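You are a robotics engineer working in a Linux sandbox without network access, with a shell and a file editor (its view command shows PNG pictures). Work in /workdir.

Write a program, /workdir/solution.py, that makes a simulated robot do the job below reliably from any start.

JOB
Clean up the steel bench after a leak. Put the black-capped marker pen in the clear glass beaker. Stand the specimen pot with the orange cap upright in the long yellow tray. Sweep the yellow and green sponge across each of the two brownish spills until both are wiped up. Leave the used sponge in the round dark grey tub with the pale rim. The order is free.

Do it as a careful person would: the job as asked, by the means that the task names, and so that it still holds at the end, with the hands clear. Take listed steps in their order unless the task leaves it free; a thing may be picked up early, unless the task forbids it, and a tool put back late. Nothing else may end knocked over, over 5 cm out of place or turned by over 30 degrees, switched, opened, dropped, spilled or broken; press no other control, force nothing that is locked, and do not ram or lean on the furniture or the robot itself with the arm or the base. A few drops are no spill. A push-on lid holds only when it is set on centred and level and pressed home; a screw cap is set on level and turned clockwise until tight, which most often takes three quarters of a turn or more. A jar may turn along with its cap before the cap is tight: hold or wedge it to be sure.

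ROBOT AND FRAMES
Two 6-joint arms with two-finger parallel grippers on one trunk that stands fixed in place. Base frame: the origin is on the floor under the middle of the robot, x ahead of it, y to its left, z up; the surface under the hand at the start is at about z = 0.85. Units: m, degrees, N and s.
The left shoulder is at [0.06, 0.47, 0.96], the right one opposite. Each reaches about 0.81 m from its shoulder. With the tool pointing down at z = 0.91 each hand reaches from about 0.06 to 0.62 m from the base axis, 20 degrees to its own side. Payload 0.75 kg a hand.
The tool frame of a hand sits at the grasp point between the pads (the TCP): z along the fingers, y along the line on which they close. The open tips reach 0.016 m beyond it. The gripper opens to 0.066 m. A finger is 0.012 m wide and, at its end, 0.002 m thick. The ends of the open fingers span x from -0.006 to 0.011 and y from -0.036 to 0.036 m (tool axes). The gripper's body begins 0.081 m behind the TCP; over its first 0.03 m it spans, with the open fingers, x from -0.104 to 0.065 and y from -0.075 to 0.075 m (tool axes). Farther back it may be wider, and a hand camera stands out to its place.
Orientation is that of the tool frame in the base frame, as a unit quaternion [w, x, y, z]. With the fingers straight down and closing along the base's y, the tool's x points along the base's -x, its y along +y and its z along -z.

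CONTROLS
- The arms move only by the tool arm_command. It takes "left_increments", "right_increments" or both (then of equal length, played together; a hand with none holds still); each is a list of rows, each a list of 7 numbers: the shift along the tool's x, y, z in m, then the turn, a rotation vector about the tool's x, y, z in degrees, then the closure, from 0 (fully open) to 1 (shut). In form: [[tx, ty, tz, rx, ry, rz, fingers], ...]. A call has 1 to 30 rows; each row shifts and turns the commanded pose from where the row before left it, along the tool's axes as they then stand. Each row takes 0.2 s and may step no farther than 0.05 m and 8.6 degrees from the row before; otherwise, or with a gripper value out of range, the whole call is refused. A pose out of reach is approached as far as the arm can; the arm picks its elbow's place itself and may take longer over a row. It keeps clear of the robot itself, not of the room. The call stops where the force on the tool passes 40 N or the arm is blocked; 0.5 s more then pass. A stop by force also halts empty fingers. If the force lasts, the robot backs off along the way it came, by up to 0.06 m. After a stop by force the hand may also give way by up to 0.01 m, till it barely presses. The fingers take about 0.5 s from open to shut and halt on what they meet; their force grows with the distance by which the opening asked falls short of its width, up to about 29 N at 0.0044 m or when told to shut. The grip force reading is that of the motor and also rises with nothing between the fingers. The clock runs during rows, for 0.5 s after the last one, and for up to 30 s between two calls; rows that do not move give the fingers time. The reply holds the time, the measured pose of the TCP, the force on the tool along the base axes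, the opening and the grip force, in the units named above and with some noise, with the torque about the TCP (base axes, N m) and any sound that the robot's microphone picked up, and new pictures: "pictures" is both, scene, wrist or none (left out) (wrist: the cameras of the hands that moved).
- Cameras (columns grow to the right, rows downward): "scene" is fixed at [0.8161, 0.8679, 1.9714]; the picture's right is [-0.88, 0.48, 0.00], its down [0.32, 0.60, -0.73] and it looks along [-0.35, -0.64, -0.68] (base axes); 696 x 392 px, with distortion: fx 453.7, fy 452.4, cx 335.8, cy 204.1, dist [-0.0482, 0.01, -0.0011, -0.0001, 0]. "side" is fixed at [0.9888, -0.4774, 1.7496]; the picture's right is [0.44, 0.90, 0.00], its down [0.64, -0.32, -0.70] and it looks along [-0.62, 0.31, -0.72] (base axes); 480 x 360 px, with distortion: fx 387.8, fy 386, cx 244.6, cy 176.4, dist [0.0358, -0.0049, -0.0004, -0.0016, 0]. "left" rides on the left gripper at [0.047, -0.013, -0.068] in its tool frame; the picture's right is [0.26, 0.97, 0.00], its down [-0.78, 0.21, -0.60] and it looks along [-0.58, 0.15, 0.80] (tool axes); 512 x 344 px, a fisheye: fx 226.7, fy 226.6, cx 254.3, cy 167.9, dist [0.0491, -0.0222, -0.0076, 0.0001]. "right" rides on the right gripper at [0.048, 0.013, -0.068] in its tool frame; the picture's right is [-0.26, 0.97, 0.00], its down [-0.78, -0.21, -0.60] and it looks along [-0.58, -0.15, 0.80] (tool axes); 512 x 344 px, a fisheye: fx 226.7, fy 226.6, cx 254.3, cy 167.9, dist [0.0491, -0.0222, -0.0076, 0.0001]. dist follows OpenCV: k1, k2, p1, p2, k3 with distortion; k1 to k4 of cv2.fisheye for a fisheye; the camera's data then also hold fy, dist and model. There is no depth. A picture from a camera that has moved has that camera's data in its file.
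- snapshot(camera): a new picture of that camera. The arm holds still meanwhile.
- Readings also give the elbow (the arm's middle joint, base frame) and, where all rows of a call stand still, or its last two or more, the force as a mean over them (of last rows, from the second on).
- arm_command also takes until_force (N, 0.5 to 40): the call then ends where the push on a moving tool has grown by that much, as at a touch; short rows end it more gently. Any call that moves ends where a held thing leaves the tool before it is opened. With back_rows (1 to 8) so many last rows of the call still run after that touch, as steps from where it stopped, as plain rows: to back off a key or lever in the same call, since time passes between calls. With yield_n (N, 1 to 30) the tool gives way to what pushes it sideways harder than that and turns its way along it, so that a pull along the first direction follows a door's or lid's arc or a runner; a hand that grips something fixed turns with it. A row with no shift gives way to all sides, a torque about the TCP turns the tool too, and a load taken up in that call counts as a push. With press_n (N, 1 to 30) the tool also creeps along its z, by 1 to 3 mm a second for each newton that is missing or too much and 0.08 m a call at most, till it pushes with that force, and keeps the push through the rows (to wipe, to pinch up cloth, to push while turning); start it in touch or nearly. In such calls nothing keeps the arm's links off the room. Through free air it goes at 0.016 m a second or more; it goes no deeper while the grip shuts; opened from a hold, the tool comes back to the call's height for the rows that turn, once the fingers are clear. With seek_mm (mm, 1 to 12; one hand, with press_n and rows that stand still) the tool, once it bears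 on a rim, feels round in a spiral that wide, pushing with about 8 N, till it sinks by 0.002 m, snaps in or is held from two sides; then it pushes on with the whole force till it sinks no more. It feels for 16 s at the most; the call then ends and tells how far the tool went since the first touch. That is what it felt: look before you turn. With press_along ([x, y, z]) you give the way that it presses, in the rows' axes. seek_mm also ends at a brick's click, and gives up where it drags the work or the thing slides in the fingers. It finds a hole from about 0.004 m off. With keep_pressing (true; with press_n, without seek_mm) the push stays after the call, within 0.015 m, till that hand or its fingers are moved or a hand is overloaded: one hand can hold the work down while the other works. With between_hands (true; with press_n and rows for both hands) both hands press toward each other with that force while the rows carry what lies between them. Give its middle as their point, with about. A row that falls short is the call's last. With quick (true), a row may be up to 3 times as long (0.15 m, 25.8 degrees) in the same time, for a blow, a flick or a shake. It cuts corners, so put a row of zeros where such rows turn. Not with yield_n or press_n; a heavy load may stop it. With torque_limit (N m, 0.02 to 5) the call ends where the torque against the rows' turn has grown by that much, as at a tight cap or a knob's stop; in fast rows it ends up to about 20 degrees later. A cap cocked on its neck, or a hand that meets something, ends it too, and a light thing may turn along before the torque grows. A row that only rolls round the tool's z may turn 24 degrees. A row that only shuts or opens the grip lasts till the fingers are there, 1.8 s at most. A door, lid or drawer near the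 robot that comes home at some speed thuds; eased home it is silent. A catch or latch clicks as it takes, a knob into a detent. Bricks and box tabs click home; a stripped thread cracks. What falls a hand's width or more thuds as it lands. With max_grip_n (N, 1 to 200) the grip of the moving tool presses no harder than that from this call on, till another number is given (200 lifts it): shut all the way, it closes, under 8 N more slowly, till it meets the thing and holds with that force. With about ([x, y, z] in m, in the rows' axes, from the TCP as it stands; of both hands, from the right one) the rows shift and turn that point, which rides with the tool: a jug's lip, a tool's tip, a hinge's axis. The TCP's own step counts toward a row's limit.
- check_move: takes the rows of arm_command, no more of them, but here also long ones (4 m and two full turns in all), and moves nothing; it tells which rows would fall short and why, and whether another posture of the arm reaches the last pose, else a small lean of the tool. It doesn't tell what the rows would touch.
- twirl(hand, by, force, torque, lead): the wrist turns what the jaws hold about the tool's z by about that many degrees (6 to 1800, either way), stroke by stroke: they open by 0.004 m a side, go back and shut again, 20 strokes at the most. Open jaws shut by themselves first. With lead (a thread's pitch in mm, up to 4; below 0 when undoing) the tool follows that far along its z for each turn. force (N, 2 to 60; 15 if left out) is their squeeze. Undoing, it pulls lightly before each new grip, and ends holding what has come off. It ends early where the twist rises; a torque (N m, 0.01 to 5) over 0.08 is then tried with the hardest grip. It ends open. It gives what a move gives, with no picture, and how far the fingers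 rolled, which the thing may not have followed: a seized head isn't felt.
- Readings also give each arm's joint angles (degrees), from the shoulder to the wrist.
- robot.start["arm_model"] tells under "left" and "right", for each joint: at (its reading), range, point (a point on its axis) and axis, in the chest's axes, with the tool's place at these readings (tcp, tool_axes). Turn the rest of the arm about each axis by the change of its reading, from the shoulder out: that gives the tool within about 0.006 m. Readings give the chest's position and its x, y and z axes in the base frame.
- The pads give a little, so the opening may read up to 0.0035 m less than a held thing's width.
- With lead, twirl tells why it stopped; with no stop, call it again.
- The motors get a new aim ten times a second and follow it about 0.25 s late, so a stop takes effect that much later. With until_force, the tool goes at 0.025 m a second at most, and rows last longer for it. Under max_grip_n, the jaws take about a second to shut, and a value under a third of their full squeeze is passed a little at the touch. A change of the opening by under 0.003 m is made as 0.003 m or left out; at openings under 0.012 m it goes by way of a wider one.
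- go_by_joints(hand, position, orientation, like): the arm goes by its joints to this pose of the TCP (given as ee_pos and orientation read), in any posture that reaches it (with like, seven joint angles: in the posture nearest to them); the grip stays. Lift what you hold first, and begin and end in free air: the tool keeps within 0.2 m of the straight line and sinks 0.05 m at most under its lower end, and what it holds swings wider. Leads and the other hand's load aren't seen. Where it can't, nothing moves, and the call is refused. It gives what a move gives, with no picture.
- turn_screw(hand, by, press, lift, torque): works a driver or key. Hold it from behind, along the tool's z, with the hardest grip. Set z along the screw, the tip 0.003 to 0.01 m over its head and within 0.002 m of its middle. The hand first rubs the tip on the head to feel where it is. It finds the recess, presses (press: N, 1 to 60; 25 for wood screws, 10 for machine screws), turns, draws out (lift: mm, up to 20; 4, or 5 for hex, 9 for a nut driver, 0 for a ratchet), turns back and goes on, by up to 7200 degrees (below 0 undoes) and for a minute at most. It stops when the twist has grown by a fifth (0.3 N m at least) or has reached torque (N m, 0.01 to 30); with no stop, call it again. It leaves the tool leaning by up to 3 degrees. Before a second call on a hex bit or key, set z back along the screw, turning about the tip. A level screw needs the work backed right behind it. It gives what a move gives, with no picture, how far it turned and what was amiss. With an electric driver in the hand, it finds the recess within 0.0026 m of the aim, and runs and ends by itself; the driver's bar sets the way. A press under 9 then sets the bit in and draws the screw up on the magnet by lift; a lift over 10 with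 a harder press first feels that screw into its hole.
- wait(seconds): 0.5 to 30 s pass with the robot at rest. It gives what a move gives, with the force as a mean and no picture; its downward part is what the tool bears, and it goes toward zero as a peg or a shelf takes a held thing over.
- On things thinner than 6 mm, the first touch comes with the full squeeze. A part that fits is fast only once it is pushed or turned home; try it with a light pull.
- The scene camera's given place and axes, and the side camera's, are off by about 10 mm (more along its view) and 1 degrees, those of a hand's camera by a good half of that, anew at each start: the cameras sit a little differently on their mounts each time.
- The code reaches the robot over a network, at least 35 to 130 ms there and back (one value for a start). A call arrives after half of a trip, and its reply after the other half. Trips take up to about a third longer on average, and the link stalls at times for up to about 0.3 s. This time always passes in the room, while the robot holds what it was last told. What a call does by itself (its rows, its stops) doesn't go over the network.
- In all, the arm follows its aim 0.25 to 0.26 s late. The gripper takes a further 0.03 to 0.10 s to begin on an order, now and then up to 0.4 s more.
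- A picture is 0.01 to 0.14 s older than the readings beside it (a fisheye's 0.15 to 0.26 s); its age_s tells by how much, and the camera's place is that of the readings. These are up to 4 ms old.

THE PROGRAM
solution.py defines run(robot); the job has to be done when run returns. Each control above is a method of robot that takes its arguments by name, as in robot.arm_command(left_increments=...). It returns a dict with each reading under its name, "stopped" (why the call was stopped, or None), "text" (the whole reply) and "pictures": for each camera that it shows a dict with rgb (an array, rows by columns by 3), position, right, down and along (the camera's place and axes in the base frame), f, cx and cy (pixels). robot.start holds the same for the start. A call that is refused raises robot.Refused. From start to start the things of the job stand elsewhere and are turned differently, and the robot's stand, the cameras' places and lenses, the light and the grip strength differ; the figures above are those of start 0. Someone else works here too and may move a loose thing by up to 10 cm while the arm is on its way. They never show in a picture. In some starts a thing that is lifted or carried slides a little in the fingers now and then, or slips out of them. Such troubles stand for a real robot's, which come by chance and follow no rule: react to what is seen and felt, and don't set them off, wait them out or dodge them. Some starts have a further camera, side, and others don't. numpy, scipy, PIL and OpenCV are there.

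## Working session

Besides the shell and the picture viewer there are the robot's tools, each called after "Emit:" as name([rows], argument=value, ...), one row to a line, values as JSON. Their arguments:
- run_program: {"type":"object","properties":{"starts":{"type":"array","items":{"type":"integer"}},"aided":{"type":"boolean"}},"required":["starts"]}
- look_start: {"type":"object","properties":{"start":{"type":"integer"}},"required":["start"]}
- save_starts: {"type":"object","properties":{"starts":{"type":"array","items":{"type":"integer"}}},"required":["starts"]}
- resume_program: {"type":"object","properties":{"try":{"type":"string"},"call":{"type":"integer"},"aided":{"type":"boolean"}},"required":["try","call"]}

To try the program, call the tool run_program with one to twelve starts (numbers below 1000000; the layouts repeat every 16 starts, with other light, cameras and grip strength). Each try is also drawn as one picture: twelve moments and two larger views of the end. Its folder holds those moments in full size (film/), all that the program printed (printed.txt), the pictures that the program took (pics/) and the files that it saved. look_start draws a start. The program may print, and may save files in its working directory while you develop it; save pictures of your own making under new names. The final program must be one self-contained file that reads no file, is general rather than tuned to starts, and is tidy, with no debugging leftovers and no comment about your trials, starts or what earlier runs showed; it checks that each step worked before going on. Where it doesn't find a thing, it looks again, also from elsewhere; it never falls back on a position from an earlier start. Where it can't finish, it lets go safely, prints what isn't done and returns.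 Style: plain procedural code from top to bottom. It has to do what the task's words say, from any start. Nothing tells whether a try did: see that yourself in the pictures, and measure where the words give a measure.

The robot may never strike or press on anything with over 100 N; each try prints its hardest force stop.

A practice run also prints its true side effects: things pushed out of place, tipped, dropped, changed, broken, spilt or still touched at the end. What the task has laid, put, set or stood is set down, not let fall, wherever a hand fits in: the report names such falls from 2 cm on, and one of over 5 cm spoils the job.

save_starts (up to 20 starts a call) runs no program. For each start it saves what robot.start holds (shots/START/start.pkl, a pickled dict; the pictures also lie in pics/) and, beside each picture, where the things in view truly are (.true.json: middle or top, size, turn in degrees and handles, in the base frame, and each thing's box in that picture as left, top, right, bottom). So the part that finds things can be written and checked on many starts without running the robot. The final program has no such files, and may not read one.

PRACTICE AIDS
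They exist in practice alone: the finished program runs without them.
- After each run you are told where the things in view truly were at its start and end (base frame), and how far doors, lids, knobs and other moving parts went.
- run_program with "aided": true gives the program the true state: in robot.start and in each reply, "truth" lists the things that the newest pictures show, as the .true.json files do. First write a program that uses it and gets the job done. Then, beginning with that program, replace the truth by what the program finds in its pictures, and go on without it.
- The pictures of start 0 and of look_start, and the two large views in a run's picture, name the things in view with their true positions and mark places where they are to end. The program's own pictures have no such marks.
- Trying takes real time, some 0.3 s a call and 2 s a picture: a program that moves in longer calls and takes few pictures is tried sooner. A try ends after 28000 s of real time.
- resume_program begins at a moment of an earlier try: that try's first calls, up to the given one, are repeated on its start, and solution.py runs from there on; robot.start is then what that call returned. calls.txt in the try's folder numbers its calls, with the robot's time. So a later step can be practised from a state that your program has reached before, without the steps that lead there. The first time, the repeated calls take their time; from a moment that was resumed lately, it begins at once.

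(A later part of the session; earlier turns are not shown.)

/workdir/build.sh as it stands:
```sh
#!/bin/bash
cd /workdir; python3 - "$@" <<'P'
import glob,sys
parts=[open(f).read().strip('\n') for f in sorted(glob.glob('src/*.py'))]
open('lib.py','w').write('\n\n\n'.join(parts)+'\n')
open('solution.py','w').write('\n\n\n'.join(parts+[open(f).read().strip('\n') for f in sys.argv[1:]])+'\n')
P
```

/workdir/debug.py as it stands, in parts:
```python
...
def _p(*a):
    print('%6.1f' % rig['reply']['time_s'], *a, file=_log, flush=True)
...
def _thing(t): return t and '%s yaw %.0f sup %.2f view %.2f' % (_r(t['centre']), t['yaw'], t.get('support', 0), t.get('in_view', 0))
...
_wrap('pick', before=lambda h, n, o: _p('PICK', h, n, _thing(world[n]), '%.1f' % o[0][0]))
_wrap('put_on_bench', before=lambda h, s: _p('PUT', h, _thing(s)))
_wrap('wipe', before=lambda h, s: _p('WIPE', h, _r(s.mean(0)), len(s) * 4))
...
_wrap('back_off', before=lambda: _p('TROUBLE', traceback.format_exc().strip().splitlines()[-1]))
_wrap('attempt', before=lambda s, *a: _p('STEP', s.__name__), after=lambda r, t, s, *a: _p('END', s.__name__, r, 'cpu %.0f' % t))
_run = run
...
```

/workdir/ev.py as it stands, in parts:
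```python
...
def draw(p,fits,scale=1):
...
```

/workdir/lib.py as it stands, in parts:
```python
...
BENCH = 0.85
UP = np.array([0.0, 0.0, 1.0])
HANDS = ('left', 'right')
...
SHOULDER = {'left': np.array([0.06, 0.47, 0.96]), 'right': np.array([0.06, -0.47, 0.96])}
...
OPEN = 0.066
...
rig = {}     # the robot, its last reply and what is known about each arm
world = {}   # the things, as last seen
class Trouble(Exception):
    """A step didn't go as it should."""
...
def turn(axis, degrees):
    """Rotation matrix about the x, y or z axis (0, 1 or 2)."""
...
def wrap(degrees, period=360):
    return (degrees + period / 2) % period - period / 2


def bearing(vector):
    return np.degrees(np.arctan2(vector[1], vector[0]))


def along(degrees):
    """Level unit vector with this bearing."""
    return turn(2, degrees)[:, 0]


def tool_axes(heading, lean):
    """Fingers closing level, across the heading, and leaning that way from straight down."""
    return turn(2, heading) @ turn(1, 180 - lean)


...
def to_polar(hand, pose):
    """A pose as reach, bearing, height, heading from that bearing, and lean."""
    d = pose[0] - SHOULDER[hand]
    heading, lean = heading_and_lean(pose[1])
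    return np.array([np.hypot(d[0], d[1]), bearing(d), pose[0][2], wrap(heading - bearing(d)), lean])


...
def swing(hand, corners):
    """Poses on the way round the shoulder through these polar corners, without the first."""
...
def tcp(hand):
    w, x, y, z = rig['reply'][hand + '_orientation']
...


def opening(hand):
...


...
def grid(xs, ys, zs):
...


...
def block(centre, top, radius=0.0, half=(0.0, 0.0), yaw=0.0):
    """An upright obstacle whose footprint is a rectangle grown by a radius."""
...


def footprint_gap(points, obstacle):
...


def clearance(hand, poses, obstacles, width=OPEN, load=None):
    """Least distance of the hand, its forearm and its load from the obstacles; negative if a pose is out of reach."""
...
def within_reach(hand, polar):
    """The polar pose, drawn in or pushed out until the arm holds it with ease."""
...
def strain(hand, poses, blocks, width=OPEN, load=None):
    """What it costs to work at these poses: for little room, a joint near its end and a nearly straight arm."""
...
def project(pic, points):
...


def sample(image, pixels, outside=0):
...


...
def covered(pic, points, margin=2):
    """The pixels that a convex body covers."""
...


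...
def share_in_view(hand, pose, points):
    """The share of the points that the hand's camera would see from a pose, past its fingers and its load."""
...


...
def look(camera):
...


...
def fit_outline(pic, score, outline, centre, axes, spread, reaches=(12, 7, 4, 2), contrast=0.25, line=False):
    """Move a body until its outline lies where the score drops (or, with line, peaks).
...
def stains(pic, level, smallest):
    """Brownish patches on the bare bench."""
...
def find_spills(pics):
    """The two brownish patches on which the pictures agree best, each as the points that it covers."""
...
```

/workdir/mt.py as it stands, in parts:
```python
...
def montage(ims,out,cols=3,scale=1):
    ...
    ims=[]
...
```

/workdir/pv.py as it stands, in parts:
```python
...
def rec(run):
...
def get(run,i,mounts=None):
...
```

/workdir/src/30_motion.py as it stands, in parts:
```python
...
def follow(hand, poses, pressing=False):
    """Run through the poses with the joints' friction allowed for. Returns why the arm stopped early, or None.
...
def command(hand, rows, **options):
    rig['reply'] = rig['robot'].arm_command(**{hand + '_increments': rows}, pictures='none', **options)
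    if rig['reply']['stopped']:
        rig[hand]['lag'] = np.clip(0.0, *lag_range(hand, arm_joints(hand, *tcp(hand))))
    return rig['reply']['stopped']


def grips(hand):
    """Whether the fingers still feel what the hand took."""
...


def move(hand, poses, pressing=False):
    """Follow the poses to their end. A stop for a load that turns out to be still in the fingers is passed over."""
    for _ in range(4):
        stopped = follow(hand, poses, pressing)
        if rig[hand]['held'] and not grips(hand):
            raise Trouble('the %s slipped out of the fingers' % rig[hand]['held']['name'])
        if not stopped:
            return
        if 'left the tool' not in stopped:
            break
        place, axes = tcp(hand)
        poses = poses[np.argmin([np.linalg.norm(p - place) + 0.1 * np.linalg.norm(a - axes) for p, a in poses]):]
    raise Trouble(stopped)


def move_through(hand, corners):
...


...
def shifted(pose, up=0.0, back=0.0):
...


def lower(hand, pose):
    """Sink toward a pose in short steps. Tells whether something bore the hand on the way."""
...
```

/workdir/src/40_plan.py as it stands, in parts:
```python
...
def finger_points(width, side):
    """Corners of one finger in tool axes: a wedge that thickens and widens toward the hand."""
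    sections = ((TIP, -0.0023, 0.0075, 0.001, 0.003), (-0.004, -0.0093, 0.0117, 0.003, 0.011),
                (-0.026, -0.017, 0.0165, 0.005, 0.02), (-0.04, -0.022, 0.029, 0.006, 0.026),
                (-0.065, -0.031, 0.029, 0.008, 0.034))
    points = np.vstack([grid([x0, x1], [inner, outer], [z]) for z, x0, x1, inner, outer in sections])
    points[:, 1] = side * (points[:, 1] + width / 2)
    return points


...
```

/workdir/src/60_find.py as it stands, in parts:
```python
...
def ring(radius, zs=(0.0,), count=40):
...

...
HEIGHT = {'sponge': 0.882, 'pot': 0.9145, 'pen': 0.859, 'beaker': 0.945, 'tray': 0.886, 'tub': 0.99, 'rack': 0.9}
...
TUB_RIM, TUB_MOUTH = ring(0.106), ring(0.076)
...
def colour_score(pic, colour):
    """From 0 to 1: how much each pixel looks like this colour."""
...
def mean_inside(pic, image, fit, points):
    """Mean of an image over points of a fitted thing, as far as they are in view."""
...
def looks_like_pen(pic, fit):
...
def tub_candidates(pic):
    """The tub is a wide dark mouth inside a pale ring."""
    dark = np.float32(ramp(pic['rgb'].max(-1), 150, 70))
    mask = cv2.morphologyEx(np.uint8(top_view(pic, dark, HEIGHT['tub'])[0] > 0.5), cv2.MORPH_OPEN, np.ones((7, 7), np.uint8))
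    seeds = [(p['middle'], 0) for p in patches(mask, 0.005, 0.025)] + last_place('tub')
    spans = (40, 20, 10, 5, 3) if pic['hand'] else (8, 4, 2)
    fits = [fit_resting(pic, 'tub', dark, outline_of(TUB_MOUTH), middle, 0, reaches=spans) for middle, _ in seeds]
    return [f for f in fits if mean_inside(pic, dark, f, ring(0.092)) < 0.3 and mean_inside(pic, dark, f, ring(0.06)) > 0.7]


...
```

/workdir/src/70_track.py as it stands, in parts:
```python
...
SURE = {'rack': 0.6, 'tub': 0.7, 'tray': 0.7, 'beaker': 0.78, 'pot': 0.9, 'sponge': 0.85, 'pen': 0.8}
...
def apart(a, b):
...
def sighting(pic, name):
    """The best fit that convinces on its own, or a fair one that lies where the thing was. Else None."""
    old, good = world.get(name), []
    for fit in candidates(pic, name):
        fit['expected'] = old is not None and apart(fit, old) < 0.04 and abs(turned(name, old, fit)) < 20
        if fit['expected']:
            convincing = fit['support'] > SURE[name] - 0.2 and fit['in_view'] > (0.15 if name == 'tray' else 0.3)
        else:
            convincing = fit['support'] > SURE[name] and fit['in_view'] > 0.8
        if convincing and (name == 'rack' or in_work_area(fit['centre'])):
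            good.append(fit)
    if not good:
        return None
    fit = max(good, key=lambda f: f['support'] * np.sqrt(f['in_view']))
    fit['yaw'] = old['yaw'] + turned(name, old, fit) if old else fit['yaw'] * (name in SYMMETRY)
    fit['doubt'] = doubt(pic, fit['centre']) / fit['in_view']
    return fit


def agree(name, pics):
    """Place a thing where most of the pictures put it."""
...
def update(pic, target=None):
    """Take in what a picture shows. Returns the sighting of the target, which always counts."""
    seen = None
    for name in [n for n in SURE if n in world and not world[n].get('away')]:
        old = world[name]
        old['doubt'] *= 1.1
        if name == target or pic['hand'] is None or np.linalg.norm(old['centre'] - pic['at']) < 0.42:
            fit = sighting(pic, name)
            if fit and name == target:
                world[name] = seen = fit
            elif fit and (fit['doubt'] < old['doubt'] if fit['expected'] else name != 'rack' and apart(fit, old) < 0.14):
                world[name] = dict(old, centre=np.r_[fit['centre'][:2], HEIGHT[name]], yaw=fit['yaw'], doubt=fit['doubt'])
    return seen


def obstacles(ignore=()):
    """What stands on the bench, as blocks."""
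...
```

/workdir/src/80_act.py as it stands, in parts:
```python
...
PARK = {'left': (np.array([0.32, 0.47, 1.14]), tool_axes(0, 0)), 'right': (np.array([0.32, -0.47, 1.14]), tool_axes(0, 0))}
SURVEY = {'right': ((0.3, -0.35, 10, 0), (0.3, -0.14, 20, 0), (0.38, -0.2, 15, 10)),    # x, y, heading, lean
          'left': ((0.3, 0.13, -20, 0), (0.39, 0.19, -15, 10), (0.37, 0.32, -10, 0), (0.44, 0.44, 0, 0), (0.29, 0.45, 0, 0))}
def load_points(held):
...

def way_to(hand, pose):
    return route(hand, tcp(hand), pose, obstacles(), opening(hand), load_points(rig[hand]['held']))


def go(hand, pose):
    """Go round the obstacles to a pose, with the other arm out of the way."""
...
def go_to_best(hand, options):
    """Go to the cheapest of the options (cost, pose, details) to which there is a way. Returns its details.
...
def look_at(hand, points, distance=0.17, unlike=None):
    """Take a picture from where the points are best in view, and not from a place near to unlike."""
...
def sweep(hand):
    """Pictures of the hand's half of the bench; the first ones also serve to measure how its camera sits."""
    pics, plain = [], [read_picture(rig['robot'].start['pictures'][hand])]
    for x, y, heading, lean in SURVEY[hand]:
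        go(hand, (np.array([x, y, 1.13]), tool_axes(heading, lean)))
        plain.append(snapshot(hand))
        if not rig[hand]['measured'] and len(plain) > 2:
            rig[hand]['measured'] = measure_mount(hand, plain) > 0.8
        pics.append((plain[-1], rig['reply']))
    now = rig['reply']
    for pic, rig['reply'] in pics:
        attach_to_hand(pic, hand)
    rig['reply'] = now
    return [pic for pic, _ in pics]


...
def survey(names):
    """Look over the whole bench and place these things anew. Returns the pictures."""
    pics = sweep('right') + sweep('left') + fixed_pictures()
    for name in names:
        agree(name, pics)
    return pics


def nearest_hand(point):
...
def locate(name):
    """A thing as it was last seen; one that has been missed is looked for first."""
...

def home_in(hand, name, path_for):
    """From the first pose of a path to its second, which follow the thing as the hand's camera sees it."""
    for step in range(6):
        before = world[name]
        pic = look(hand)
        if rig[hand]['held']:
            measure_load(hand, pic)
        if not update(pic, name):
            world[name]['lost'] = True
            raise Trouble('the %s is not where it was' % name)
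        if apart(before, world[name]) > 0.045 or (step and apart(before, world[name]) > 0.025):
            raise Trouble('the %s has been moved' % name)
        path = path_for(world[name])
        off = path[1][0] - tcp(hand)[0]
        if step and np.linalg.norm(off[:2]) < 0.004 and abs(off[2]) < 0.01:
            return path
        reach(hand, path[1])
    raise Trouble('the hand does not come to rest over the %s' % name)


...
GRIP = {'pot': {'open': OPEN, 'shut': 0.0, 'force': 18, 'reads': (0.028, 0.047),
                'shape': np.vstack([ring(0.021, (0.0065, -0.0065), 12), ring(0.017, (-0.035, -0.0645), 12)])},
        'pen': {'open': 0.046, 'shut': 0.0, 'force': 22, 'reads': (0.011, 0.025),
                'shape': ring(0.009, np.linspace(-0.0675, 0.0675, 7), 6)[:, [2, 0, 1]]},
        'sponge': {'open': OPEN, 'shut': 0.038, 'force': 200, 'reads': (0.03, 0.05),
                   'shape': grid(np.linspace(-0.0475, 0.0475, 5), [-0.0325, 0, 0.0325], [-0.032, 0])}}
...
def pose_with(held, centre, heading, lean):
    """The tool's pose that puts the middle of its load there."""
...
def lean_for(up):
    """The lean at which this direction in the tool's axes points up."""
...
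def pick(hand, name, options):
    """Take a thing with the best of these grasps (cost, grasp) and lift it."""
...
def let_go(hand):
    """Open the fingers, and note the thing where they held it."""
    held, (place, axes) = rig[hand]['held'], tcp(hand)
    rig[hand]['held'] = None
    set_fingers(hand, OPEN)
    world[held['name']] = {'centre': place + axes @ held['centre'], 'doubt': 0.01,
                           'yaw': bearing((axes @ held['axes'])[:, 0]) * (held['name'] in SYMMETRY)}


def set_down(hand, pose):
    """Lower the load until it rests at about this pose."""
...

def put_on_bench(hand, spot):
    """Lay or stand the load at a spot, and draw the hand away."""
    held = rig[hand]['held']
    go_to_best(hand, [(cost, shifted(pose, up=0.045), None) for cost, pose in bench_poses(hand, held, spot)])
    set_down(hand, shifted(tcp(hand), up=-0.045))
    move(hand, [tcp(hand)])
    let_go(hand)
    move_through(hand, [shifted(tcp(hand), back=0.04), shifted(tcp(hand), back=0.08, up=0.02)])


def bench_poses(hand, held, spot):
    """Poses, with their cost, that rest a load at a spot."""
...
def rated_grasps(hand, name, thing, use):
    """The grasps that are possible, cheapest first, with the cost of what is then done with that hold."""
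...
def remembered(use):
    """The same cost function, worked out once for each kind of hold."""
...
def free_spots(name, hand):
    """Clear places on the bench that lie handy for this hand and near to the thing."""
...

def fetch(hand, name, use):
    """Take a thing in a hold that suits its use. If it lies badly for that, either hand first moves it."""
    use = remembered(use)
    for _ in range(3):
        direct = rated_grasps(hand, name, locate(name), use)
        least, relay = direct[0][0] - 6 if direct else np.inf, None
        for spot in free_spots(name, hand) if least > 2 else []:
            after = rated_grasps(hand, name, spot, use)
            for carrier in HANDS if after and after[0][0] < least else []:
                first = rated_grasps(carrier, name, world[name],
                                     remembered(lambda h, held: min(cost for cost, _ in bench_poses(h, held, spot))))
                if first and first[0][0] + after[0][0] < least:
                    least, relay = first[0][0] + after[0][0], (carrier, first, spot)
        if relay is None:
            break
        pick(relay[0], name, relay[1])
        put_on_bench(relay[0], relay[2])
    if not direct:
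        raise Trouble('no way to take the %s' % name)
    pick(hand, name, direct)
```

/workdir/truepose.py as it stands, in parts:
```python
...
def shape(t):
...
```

View /workdir/v/a.png

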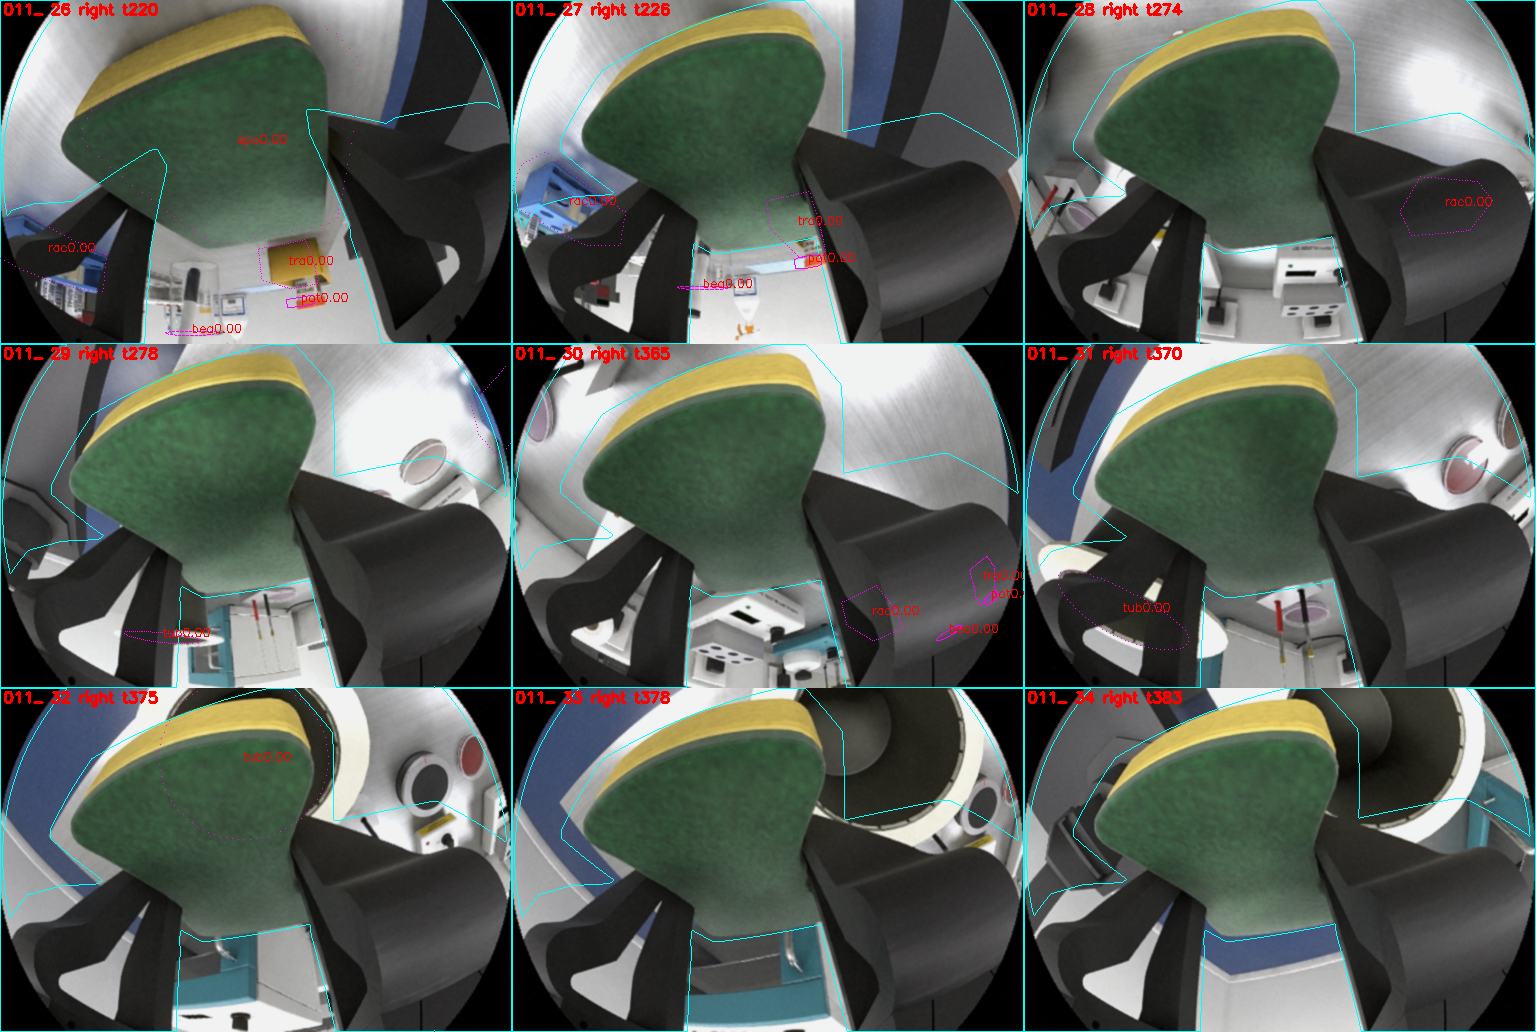

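```bash
cd /workdir; cat > t6.py <<'E'
from pv import *
def fp(sections):
    def finger_points(width, side):
        points = np.vstack([S.grid([x0, x1], [inner, outer], [z]) for z, x0, x1, inner, outer in sections])
        points[:, 1] = side * (points[:, 1] + width / 2)
        return points
    return finger_points
new=((S.TIP, -0.0023, 0.0075, 0.001, 0.003), (-0.004, -0.0093, 0.0117, 0.003, 0.011),
                (-0.026, -0.017, 0.0165, 0.005, 0.02), (-0.04, -0.022, 0.024, 0.006, 0.026),
                (-0.065, -0.031, 0.024, 0.008, 0.034))
S.finger_points=fp(new)
ims=[]
for i in (1,15,18,19,12,30):
    p=get('011_',i); im=draw(p,[],1); h=p['hand']; place,axes=S.tcp(h)
    for side in (-1,1):
        P=S.finger_points(S.opening(h),side)
        for k,u in enumerate(S.project(p,place+P@axes.T)):
            if k%4>=2: cv2.circle(im,tuple(u.round().astype(int)),3,[(0,0,255),(0,255,0),(255,0,0),(0,255,255),(255,0,255)][k//4],-1)
    ims.append(im)
montage(ims,'v/a.png',3,1)
E
python3 t6.py
```

```text
(no output)
```

View /workdir/v/a.png

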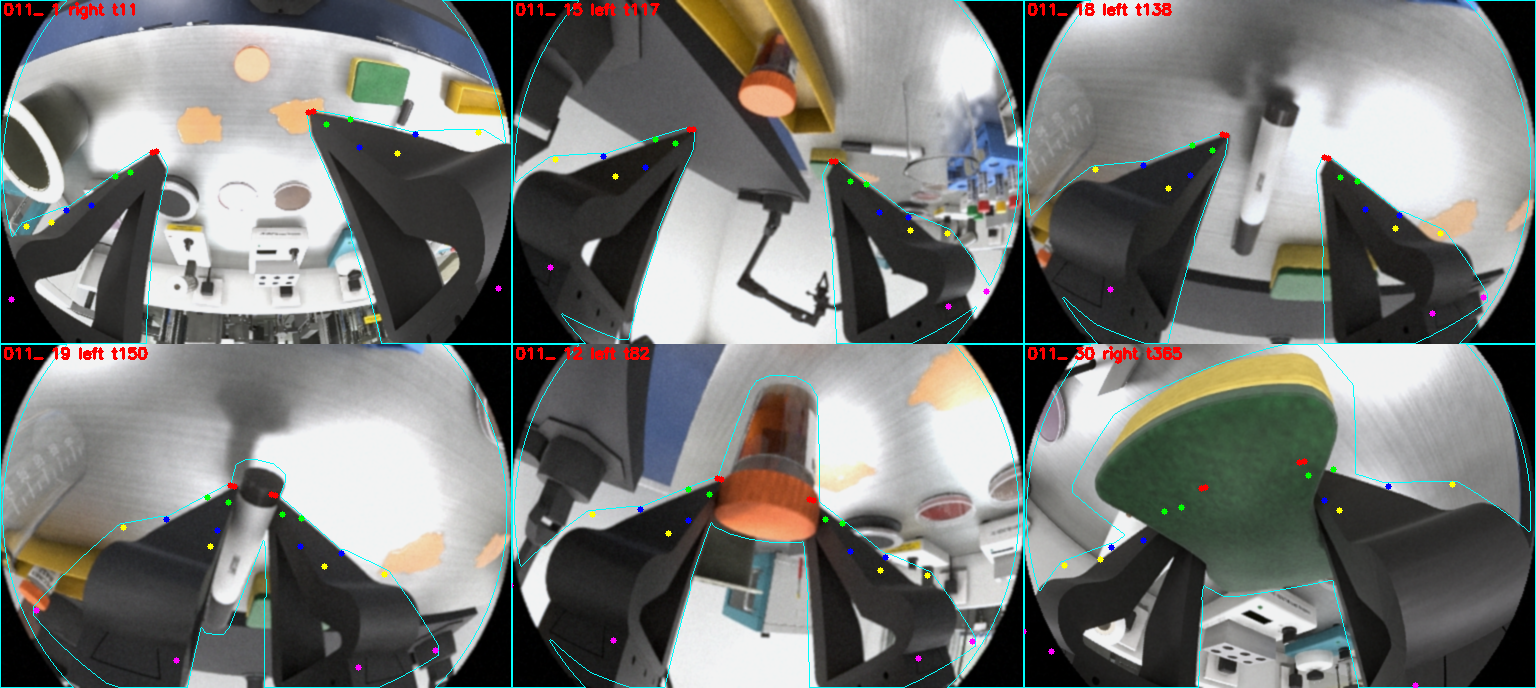

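```bash
cd /workdir; sed -i 's/(-0.04, -0.022, 0.029, 0.006, 0.026)/(-0.04, -0.022, 0.024, 0.006, 0.026)/; s/(-0.065, -0.031, 0.029, 0.008, 0.034)/(-0.065, -0.031, 0.024, 0.008, 0.034)/' src/40_plan.py; ./build.sh debug.py; cat > t7.py <<'E'
from pv import *
p=get('011_',32); h='right'
print(S.rig[h]['held'])
for lean in (-15,0,15):
 ax=S.tool_axes(0,lean)
 for up in (0.04,0.055,0.07,0.1,0.13):
  print(lean,up,[[float(round(S.share_in_view(h,(np.array([dx,dy,up]),ax),S.TUB_MOUTH),2)) for dy in (-0.09,-0.06,-0.03,0,0.03,0.06)] for dx in (-0.03,0,0.03)])
E
python3 t7.py
```

```text
{'name': 'sponge', 'centre': array([-0.006 , -0.    , -0.0128]), 'axes': array([[-0.944 ,  0.004 , -0.3298],
       [-0.    ,  0.9999,  0.0121],
       [ 0.3298,  0.0114, -0.944 ]])}
-15 0.04 [[0.35, 0.38, 0.32, 0.3, 0.25, 0.28], [0.28, 0.22, 0.22, 0.35, 0.25, 0.3], [0.15, 0.2, 0.22, 0.22, 0.15, 0.3]]
-15 0.055 [[0.35, 0.3, 0.28, 0.28, 0.22, 0.18], [0.28, 0.22, 0.25, 0.22, 0.08, 0.12], [0.22, 0.25, 0.22, 0.3, 0.12, 0.28]]
-15 0.07 [[0.35, 0.25, 0.22, 0.2, 0.15, 0.12], [0.32, 0.28, 0.28, 0.12, 0.0, 0.0], [0.25, 0.25, 0.28, 0.28, 0.12, 0.3]]
-15 0.1 [[0.32, 0.25, 0.18, 0.05, 0.0, 0.0], [0.42, 0.35, 0.28, 0.1, 0.0, 0.0], [0.3, 0.3, 0.3, 0.25, 0.18, 0.22]]
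-15 0.13 [[0.32, 0.22, 0.18, 0.05, 0.0, 0.0], [0.42, 0.35, 0.22, 0.02, 0.0, 0.0], [0.38, 0.32, 0.32, 0.12, 0.12, 0.12]]
0 0.04 [[0.4, 0.32, 0.22, 0.1, 0.0, 0.1], [0.12, 0.22, 0.2, 0.25, 0.15, 0.4], [0.15, 0.2, 0.22, 0.25, 0.18, 0.22]]
0 0.055 [[0.42, 0.3, 0.25, 0.12, 0.0, 0.02], [0.2, 0.22, 0.22, 0.28, 0.15, 0.28], [0.2, 0.25, 0.25, 0.22, 0.15, 0.2]]
0 0.07 [[0.4, 0.32, 0.22, 0.12, 0.0, 0.0], [0.25, 0.25, 0.25, 0.28, 0.12, 0.25], [0.3, 0.28, 0.28, 0.22, 0.15, 0.2]]
0 0.1 [[0.42, 0.38, 0.28, 0.12, 0.0, 0.0], [0.32, 0.32, 0.3, 0.25, 0.15, 0.22], [0.32, 0.3, 0.25, 0.15, 0.12, 0.2]]
0 0.13 [[0.45, 0.38, 0.28, 0.0, 0.0, 0.0], [0.38, 0.35, 0.3, 0.08, 0.22, 0.2], [0.32, 0.28, 0.22, 0.12, 0.12, 0.18]]
15 0.04 [[0.2, 0.25, 0.28, 0.25, 0.08, 0.25], [0.15, 0.22, 0.25, 0.28, 0.18, 0.45], [0.25, 0.25, 0.25, 0.25, 0.1, 0.12]]
15 0.055 [[0.25, 0.28, 0.28, 0.32, 0.12, 0.18], [0.22, 0.3, 0.28, 0.3, 0.15, 0.28], [0.3, 0.32, 0.28, 0.22, 0.12, 0.12]]
15 0.07 [[0.32, 0.28, 0.28, 0.3, 0.12, 0.18], [0.32, 0.3, 0.28, 0.22, 0.15, 0.25], [0.3, 0.28, 0.28, 0.2, 0.1, 0.15]]
15 0.1 [[0.38, 0.32, 0.32, 0.22, 0.18, 0.18], [0.38, 0.28, 0.25, 0.2, 0.12, 0.2], [0.28, 0.22, 0.2, 0.12, 0.12, 0.15]]
15 0.13 [[0.38, 0.35, 0.3, 0.12, 0.15, 0.22], [0.3, 0.28, 0.22, 0.12, 0.1, 0.15], [0.25, 0.22, 0.18, 0.15, 0.12, 0.2]]
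```

```bash
cd /workdir; cat > t8.py <<'E'
from pv import *
import sys
run=sys.argv[1]
ims=[]
R=rec(run)
sp=[r for r in R if r['world'].get('spills')][0]['world']['spills']
c=np.vstack(sp).mean(0)
XY=np.stack(np.meshgrid(c[0]+np.arange(-.12,.12,.001),c[1]+np.arange(-.19,.19,.001),indexing='ij'),-1)[::-1,::-1]
for i in map(int,sys.argv[2:]):
    p=get(run,i)
    px=S.project(p,np.dstack([XY,np.full(XY.shape[:2],0.85)]))
    im=S.sample(p['rgb'],px)[:,:,::-1].clip(0,255).astype(np.uint8).copy()
    hid=S.sample(np.float32(p['hidden']),px,1)>0
    im[hid]//=2
    for s in sp:
        for q in cv2.convexHull(s.astype(np.float32))[:,0]:
            cv2.circle(im,(int((XY[0,0,1]-q[1])*1000),int((XY[0,0,0]-q[0])*1000)),1,(255,0,255),-1)
    cv2.putText(im,p['tag'],(3,14),0,0.5,(0,0,255),2); ims.append(im)
montage(ims,'v/a.png',4,1)
E
python3 t8.py 011_ 1 2 8 9 28 29 30 31 35 36
```

```text
(no output)
```

View /workdir/v/a.png

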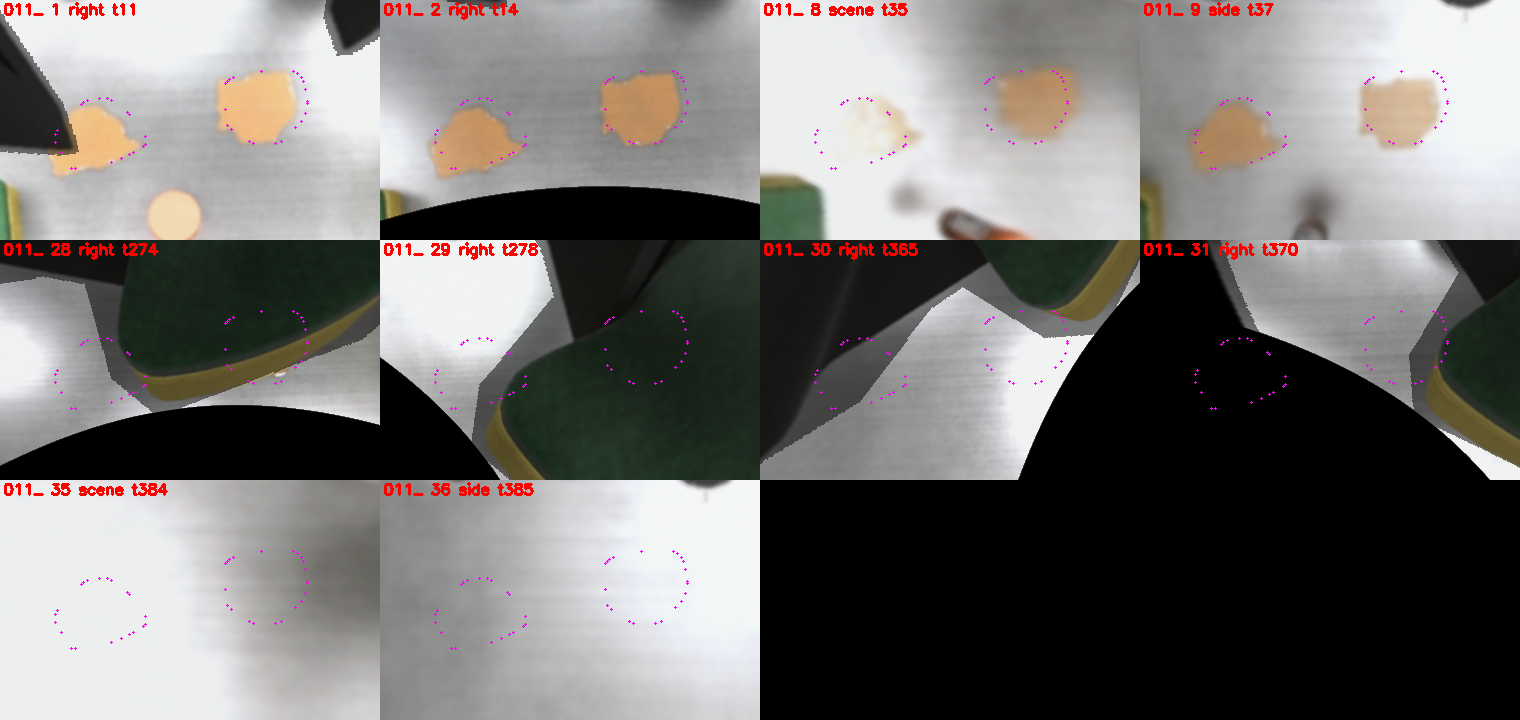

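```bash
cd /workdir; cat > t9.py <<'E'
from pv import *
import time
def pen_leaning_in(pic, beaker):
    dark, fits = S.colour_score(pic, 'dark'), []
    for yaw in range(0, 360, 45):
        for tilt in (62, -118):
            axes = S.turn(2, yaw) @ S.turn(1, -tilt)
            centre = beaker['centre'] + 0.011 * S.along(yaw) - 0.025 * S.UP
            fits.append(S.fit_outline(pic, dark, S.pen_outline, centre, axes, [0.008, 0.008, 0.004, 8, 8, 8], (16, 9, 6, 3, 2), 0.18))
    return fits
for i in (23,20,15,16,5,6,35,36):
    p=get('011_',i); t=time.time()
    f=pen_leaning_in(p,S.world.get('beaker') or rec('011_')[12]['world']['beaker'])
    f.sort(key=lambda x:-x['support']*x['in_view'])
    print(i,[(round(float(x['support']),2),round(float(x['in_view']),2),bool(S.looks_like_pen(p,x)),x['centre'].round(3).tolist(),x['axes'][:,0].round(2).tolist()) for x in f[:2]],time.time()-t)
E
python3 t9.py
```

```text
23 [(0.95, 1.0, True, [0.458, 0.289, 0.914], [0.01, 0.33, -0.94]), (0.95, 1.0, True, [0.458, 0.289, 0.914], [0.01, 0.33, -0.94])] 0.65250563621521
20 [(0.67, 0.3, False, [0.449, 0.287, 0.921], [0.1, -0.62, 0.78]), (0.61, 0.3, False, [0.459, 0.291, 0.92], [0.39, -0.51, 0.76])] 0.25293564796447754
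15 [(0.35, 1.0, True, [0.469, 0.307, 0.924], [0.19, 0.22, 0.96]), (0.35, 1.0, False, [0.463, 0.293, 0.92], [0.49, -0.17, 0.86])] 0.677736759185791
16 [(0.23, 0.5, False, [0.464, 0.288, 0.92], [0.47, 0.16, 0.87]), (0.18, 0.57, False, [0.463, 0.296, 0.923], [0.52, -0.31, 0.8])] 0.21268844604492188
5 [(0.38, 1.0, False, [0.464, 0.267, 0.919], [-0.62, 0.37, -0.7]), (0.37, 1.0, False, [0.433, 0.313, 0.92], [0.41, 0.04, -0.91])] 0.6359522342681885
6 [(0.47, 1.0, False, [0.434, 0.277, 0.918], [-0.1, 0.53, -0.84]), (0.43, 1.0, False, [0.45, 0.318, 0.918], [0.52, -0.33, -0.79])] 0.6671116352081299
35 [(0.97, 1.0, True, [0.457, 0.269, 0.925], [-0.02, 0.28, -0.96]), (0.97, 1.0, True, [0.457, 0.269, 0.925], [-0.02, 0.29, -0.96])] 0.5950260162353516
36 [(0.6, 1.0, True, [0.451, 0.28, 0.92], [-0.03, 0.33, -0.94]), (0.6, 1.0, False, [0.471, 0.288, 0.919], [-0.35, 0.2, -0.92])] 0.5211336612701416
```

```bash
cd /workdir; cat > src/90_job.py <<'E'
# ---------------------------------------------------------------- the pot into the tray

def tray_path(held, tray, option):
    """Two poses to look from, and the pose at which the pot stands in the tray."""
    centre = tray['centre'] + option['shift'] * along(tray['yaw']) + (HEIGHT['pot'] + 0.004 - HEIGHT['tray']) * UP
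    rest = pose_with(held, centre, tray['yaw'] + option['turn'], lean_for(held['axes'][:, 2]))
    return [shifted(rest, up=0.04, back=0.06), shifted(rest, up=0.044), rest]


def tray_options(hand, held):
    """The hand stands a little askew to the tray, so that its camera sees both long edges past the pot."""
    blocks, options = obstacles(['pot', 'tray']), []
    for shift in (-0.07, -0.035, 0.0, 0.035, 0.07):
        for t in range(0, 360, 20):
            option = {'shift': shift, 'turn': t}
            path = tray_path(held, world['tray'], option)
            cost = strain(hand, path, blocks, OPEN, load_points(held)) + 20 * abs(shift) + abs(abs(wrap(t, 180)) - 30) / 20
            options.append((cost, path[0], option))
    return options


def stand_pot_in_tray():
    hand = nearest_hand(locate('tray')['centre'])
    held = take(hand, 'pot', lambda h, held: min(option[0] for option in tray_options(h, held)))
    option = go_to_best(hand, tray_options(hand, held))
    path = home_in(hand, 'tray', lambda tray: tray_path(held, tray, option))
    if lower(hand, shifted(path[2], up=0.022)):
        raise Trouble('the pot met the rim of the tray')
    set_down(hand, path[2])
    let_go(hand)
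    move_through(hand, [shifted(tcp(hand), back=0.09)])


def within_tray(pot):
    return footprint_gap(pot['centre'], block(world['tray']['centre'], 0, 0, (0.117, 0.0275), world['tray']['yaw'])) < -0.005


def pot_is_in_tray():
    if holder('pot') or 'tray' not in world or not within_tray(locate('pot')):
        return False
    if confirmed('tray', lambda pic: update(pic, 'pot') and within_tray(world['pot'])):
        return True
    world['pot']['lost'] = True
    return False


# ---------------------------------------------------------------- the pen into the beaker

def beaker_path(held, beaker, option):
    """Two poses to look from, then the pen's low end just inside the beaker, then on its floor."""
    down = held['axes'][:, 0] * np.sign(held['axes'][:, 0] @ (held['centre'] - [0, 0, 0.01]))
    end = dict(held, centre=held['centre'] + 0.0675 * down)
    lean = lean_for(-down) + option['tilt']
    foot = 0.044 * np.tan(np.radians(option['tilt'])) * along(option['heading']) - 0.087 * UP
    return [pose_with(end, beaker['centre'] + offset, option['heading'], lean)
            for offset in (0.045 * UP, 0.018 * UP, -0.012 * UP, foot)]


def beaker_options(hand, held):
    blocks, options = obstacles(['pen', 'beaker']), []
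    if np.linalg.norm(held['centre']) < 0.035:
        return [(np.inf, None, None)]
    for heading in range(0, 360, 15):
        for tilt in (0, 8, 16):
            option = {'heading': heading, 'tilt': tilt}
            path = beaker_path(held, world['beaker'], option)
            cost = strain(hand, path + [shifted(path[-1], back=0.07)], blocks) + abs(tilt - 8) / 8
            options.append((cost, path[0], option))
    return options


def put_pen_in_beaker():
    hand = nearest_hand(locate('beaker')['centre'])
    held = take(hand, 'pen', lambda h, held: min(option[0] for option in beaker_options(h, held)))
    option = go_to_best(hand, beaker_options(hand, held))
    path = home_in(hand, 'beaker', lambda beaker: beaker_path(held, beaker, option))
    if lower(hand, path[2]):
        raise Trouble('the pen met the rim of the beaker')
    set_down(hand, path[3])
    let_go(hand)
    world['pen']['lost'] = world['beaker']['filled'] = True
    move_through(hand, [shifted(tcp(hand), back=0.07), shifted(tcp(hand), back=0.07, up=0.07)])


def pen_leans_in_beaker(pic):
    for yaw in range(0, 360, 45):
        for tilt in (-62, 118):
            centre = world['beaker']['centre'] + 0.011 * along(yaw) - 0.025 * UP
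            fit = fit_outline(pic, colour_score(pic, 'dark'), pen_outline, centre, turn(2, yaw) @ turn(1, tilt),
                              [0.008, 0.008, 0.004, 8, 8, 8], (16, 9, 6, 3, 2), 0.18)
            if fit['support'] > 0.7 and fit['in_view'] > 0.5 and looks_like_pen(pic, fit):
                return True
    return False


def pen_is_in_beaker():
    return is_inside('pen', 'beaker', pen_leans_in_beaker)


# ---------------------------------------------------------------- wiping

def strokes(hand, held, spill):
    """Arcs round the shoulder, side by side, that cover a spill and keep clear of the things. Also their cost."""
    offsets = spill - SHOULDER[hand][:2]
    radii, bearings = np.linalg.norm(offsets, axis=1), bearing(offsets.T)
    lean, blocks, load = lean_for(held['axes'][:, 2]), obstacles(['sponge']), load_points(held)
    half = max(np.ptp(radii) / 2 - 0.02, 0.008)
    arcs, total = [], 0.0
    for radius in (radii.min() + radii.max()) / 2 + np.linspace(-half, half, 2 + int(half / 0.035)):
        runs, angles = [[]], np.arange(bearings.min() - 1.5 / radius, bearings.max() + 2 / radius, 0.5 / radius)
        for angle in angles:
            pose = pose_with(held, np.r_[SHOULDER[hand][:2] + radius * along(angle)[:2], HEIGHT['sponge']], angle, lean)
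            if clearance(hand, [pose], blocks, GRIP['sponge']['shut'], load) > 0.012:
                runs[-1].append(pose)
            else:
                runs.append([])
        arc = max(runs, key=len)
        if len(arc) > 1:
            arcs.append(arc)
            total += strain(hand, arc[:1], []) + 10 * (1 - len(arc) / len(angles))
        else:
            total += 30
    return arcs, total


def wipe(hand, spill):
    """Press the sponge lightly on the bench and sweep it to and fro along each arc."""
    depth = None
    for arc in strokes(hand, rig[hand]['held'], spill)[0]:
        go(hand, shifted(arc[0], up=0.03))
        if depth is None:
            set_down(hand, arc[0])
            depth = tcp(hand)[0][2] - arc[0][0][2] - 0.004
        poses = [shifted(pose, up=depth) for pose in arc[:-1:2] + arc[-1:]]
        for stroke in (poses, poses[-2::-1], poses[1:], poses[-2::-1]):
            move(hand, stroke, pressing=True)
        move_through(hand, [shifted(poses[0], up=0.035)])


def remains(hand, spill):
    """What two pictures from different sides still show of a spill, as points, or None."""
    points = np.column_stack([spill, np.full(len(spill), BENCH)])[::5]
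    pics = [look_at(hand, points, 0.15)]
    pics.append(look_at(hand, points, 0.15, tcp(hand)[0]))
    left = [p['points'] for pic in pics for p in stains(pic, 0.3, 0.00002)
            if np.linalg.norm(spill - p['middle'], axis=1).min() < 0.03]
    return np.vstack(left) if left else None


def wipe_spills():
    """Each spill is wiped by the nearer arm, the left one first, until the pictures show nothing of it."""
    failed = False
    for spill in sorted(world['spills'], key=lambda spill: -spill[:, 1].mean()):
        hand = nearest_hand(spill.mean(0))
        mine = [s for s in world['spills'] if nearest_hand(s.mean(0)) == hand]
        take(hand, 'sponge', lambda h, held: sum(strokes(h, held, s)[1] for s in mine))
        left = spill
        for _ in range(3):
            wipe(hand, left)
            left = remains(hand, spill)
            if left is None:
                world['spills'] = [s for s in world['spills'] if s is not spill]
                world['wiped'] += 1
                break
        failed = failed or left is not None
    if failed:
        raise Trouble('some of a spill is still there')


def spills_are_wiped():
    return world['wiped'] == 2


# ---------------------------------------------------------------- the sponge into the tub

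def tub_path(tub, heading):
    """Two poses to look from, then the lowest pose in the tub's mouth at which the hand still clears its rim."""
    return [(tub['centre'] + 0.008 * along(heading) + up * UP, tool_axes(heading, 0)) for up in (0.09, 0.06, -0.07)]


def tub_options(hand):
    blocks, options = obstacles(['sponge', 'tub']), []
    for heading in range(0, 360, 15):
        path = tub_path(world['tub'], heading)
        cost = strain(hand, path, blocks) + abs(wrap(heading - bearing(path[0][0] - SHOULDER[hand]))) / 90
        options.append((cost, path[0], heading))
    return options


def leave_sponge_in_tub():
    hand = nearest_hand(locate('tub')['centre'])
    take(hand, 'sponge', lambda h, held: 0.0)
    heading = go_to_best(hand, tub_options(hand))
    path = home_in(hand, 'tub', lambda tub: tub_path(tub, heading))
    move_through(hand, [shifted(path[2], up=0.02)])
    lower(hand, path[2])
    let_go(hand)
    world['sponge']['lost'] = True
    move_through(hand, [path[1], path[0]])


def sponge_lies_in_tub(pic):
    """Green or yellow shows on the tub's floor, and not between the fingers."""
    score = np.maximum(colour_score(pic, 'green'), colour_score(pic, 'yellow')) > 0.5
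    mouth = covered(pic, world['tub']['centre'] + TUB_MOUTH, 0)
    return (score & mouth).sum() > 0.03 * mouth.sum() and score.mean() < 0.12


def sponge_is_in_tub():
    return is_inside('sponge', 'tub', sponge_lies_in_tub)


# ---------------------------------------------------------------- the job

def look_round():
    pics = survey(SURE)
    world['spills'] = find_spills(pics)
    world['front'] = min([world[name]['centre'][0] for name in SURE if name in world], default=0.3) + 0.02


def all_is_seen():
    return all(name in world for name in SURE) and len(world['spills']) == 2


def back_off():
    """After trouble: open a hand that has lost its load, and lift both hands clear."""
    for hand in HANDS:
        if rig[hand]['held'] and not grips(hand):
            name = rig[hand]['held']['name']
            let_go(hand)
            world[name]['lost'] = True
        place, axes = tcp(hand)
        if place[2] < 1.05:
            polar = to_polar(hand, (place, axes))
            low = within_reach(hand, polar + [0, 0, 0.05, 0, 0])
            high = within_reach(hand, polar + [0, 0, max(0.1, 1.03 - place[2]), 0, 0])
            follow(hand, swing(hand, [polar, low, high]))


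def attempt(is_done, step, tries=6):
    """Repeat a step until its check holds."""
    for count in range(tries + 1):
        try:
            if is_done():
                return True
            if count < tries:
                step()
        except Trouble as trouble:
            print('Trouble:', trouble)
            rig['shunned'].append(rig['chosen'])
            back_off()
    return False


def hands_are_empty():
    return not any(rig[hand]['held'] for hand in HANDS)


def empty_hands():
    for hand in HANDS:
        if rig[hand]['held']:
            spots = free_spots(rig[hand]['held']['name'], hand)
            put_on_bench(hand, [(0.1 * rank, spot) for rank, spot in enumerate(spots)])


def hands_are_parked():
    return all(np.linalg.norm(tcp(hand)[0] - PARK[hand][0]) < 0.03 for hand in HANDS)


def park_hands():
    for hand in HANDS:
        go(hand, PARK[hand])


def run(robot):
    rig.update(robot=robot, reply=robot.start, shunned=[], chosen=PARK['left'], surveys=0)
    for hand in HANDS:
        rig[hand] = {'lag': np.array([0, -0.3, -0.2, 0, -0.4, 0]), 'closure': 0.0, 'held': None,
                     'mount': (np.zeros(3), np.eye(3)), 'measured': False}
    world.clear()
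    world.update(spills=[], wiped=0)
    attempt(all_is_seen, look_round, 3)

    pot = 'standing the pot in the tray', pot_is_in_tray, stand_pot_in_tray
    pen = 'putting the pen in the beaker', pen_is_in_beaker, put_pen_in_beaker
    spills = 'wiping up the spills', spills_are_wiped, wipe_spills
    sponge = 'leaving the sponge in the tub', sponge_is_in_tub, leave_sponge_in_tub
    done = dict.fromkeys([pot[0], pen[0], spills[0], sponge[0]], False)

    # The pot and the pen come again at the end: they are checked once more, and redone if need be.
    for words, is_done, step in (pot, pen, spills, sponge, pot, pen) if 'rack' in world else ():
        done[words] = attempt(is_done, step)
        if not done[words]:
            attempt(hands_are_empty, empty_hands, 3)
    attempt(hands_are_parked, park_hands, 3)
    for words in done:
        if not done[words]:
            print('Not done:', words)
E
python3 - <<'E'
import re
def sub(f,a,b):
    s=open(f).read(); assert s.count(a)==1,(f,a,s.count(a)); open(f,'w').write(s.replace(a,b))
f='src/80_act.py'
sub(f,'''def home_in(''','''def confirmed(name, test):
    """Whether one of up to three pictures of a thing, taken from different places, passes the test."""
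    hand = nearest_hand(locate(name)['centre'])
    for count in range(3):
        points = world[name]['centre'] + ring(0.04, count=8)
        pic = look_at(hand, points, 0.13, tcp(hand)[0]) if count else look(hand)
        if update(pic, name) and test(pic):
            return True
    return False


def is_inside(name, vessel, test):
    """Whether a thing that was last seen at a vessel, and is now neither held nor on the bench, shows in it."""
    thing = world.get(name, {})
    if holder(name) or not thing.get('lost') or vessel not in world or apart(thing, world[vessel]) > 0.15:
        return False
    thing['away'] = confirmed(vessel, test)
    return thing['away']


def home_in(''')
sub(f,'''def way_to(''','''def holder(name):
    return next((hand for hand in HANDS if rig[hand]['held'] and rig[hand]['held']['name'] == name), None)


def way_to(''')
sub(f,'''    for x, y, heading, lean in SURVEY[hand]:
        go(hand, (np.array([x, y, 1.13]), tool_axes(heading, lean)))
''','''    aside = (0, 1, -1)[rig['surveys'] % 3]
    for x, y, heading, lean in SURVEY[hand]:
        go(hand, (np.array([x, y + 0.03 * aside, 1.13]), tool_axes(heading + 25 * aside, lean)))
''')
sub(f,'''    for name in names:
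        agree(name, pics)
''','''    rig['surveys'] += 1
    for name in names:
        agree(name, pics)
''')
sub(f,'''    """Look over the whole bench and place these things anew. Returns the pictures."""''','''    """Look over the whole bench, each time from other places, and place these things anew. Returns the pictures."""''')
sub(f,'''    """Open the fingers, and note the thing where they held it."""
    held,''','''    """Stop pressing, open the fingers, and note the thing where they held it."""
    follow(hand, [tcp(hand)])
    held,''')
sub(f,'''def put_on_bench(hand, spot):
    """Lay or stand the load at a spot, and draw the hand away."""
    held = rig[hand]['held']
    go_to_best(hand, [(cost, shifted(pose, up=0.045), None) for cost, pose in bench_poses(hand, held, spot)])
    set_down(hand, shifted(tcp(hand), up=-0.045))
    move(hand, [tcp(hand)])
''','''def put_on_bench(hand, spots):
    """Lay or stand the load at the best of these spots (cost, spot), and draw the hand away."""
    held = rig[hand]['held']
    pose = go_to_best(hand, [(extra + cost, shifted(pose, up=0.045), pose)
                             for extra, spot in spots for cost, pose in bench_poses(hand, held, spot)])
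    set_down(hand, pose)
''')
s=open(f).read()
s=s[:s.index('def fetch(')]+'''def spots_for(hand, name, use):
    """Free spots on the bench, each with the cost of taking the thing from there."""
    return [(min([cost for cost, _ in rated_grasps(hand, name, spot, use)], default=np.inf), spot)
            for spot in free_spots(name, hand)]


def take(hand, name, use):
    """Have a thing in this hand, in a hold that suits its use, and return that hold.

    If the thing lies badly for that, either hand first moves it to a better spot.
    """
    use, other = remembered(use), holder(name)
    if other == hand and use(hand, rig[hand]['held']) < 25:
        return rig[hand]['held']
    if other:
        put_on_bench(other, spots_for(hand, name, use))
    for _ in range(3):
        direct = rated_grasps(hand, name, locate(name), use)
        least, relay = direct[0][0] - 6 if direct else np.inf, None
        for after, spot in spots_for(hand, name, use) if least > 2 else []:
            for carrier in HANDS if after < least else []:
                first = rated_grasps(carrier, name, world[name],
                                     remembered(lambda h, held: min(cost for cost, _ in bench_poses(h, held, spot))))
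                if first and first[0][0] + after < least:
                    least, relay = first[0][0] + after, (carrier, first, spot)
        if relay is None:
            break
        pick(relay[0], name, relay[1])
        put_on_bench(relay[0], [(0, relay[2])])
    if not direct:
        raise Trouble('no way to take the %s' % name)
    pick(hand, name, direct)
    return rig[hand]['held']
'''
open(f,'w').write(s)
sub('src/70_track.py',"fit['in_view'] > (0.15 if name == 'tray' else 0.3)","fit['in_view'] > (0.15 if name in ('tray', 'tub') else 0.3)")
sub('src/70_track.py',"                world[name] = seen = fit\n","                world[name] = seen = dict(old, lost=False, **fit)\n")
sub('src/60_find.py',"mean_inside(pic, dark, f, ring(0.06))","mean_inside(pic, dark, f, ring(0.069))")
sub('src/30_motion.py',"    for _ in range(4):\n        stopped = follow","    for _ in range(8):\n        stopped = follow")
sub('src/30_motion.py','''    rig['reply'] = rig['robot'].arm_command(**{hand + '_increments': rows}, pictures='none', **options)
''','''    try:
        rig['reply'] = rig['robot'].arm_command(**{hand + '_increments': rows}, pictures='none', **options)
    except rig['robot'].Refused as refusal:
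        return 'refused: %s' % refusal
''')
sub('debug.py',"_p('PUT', h, _thing(s))","_p('PUT', h, len(s), _thing(min(s, key=lambda x: x[0])[1]) if s else None)")
sub('debug.py',"before=lambda s, *a: _p('STEP', s.__name__), after=lambda r, t, s, *a: _p('END', s.__name__, r, 'cpu %.0f' % t))","before=lambda d, s, *a: _p('STEP', s.__name__), after=lambda r, t, d, s, *a: _p('END', s.__name__, r, 'cpu %.0f real %.0f' % (t, time.time() - _t0)))\n_t0 = time.time()\n_wrap('confirmed', after=lambda r, t, n, test: _p('  confirmed', n, r))")
E
./build.sh debug.py; python3 -c "import solution"; rm -f log.txt
```

```text
(no output)
```

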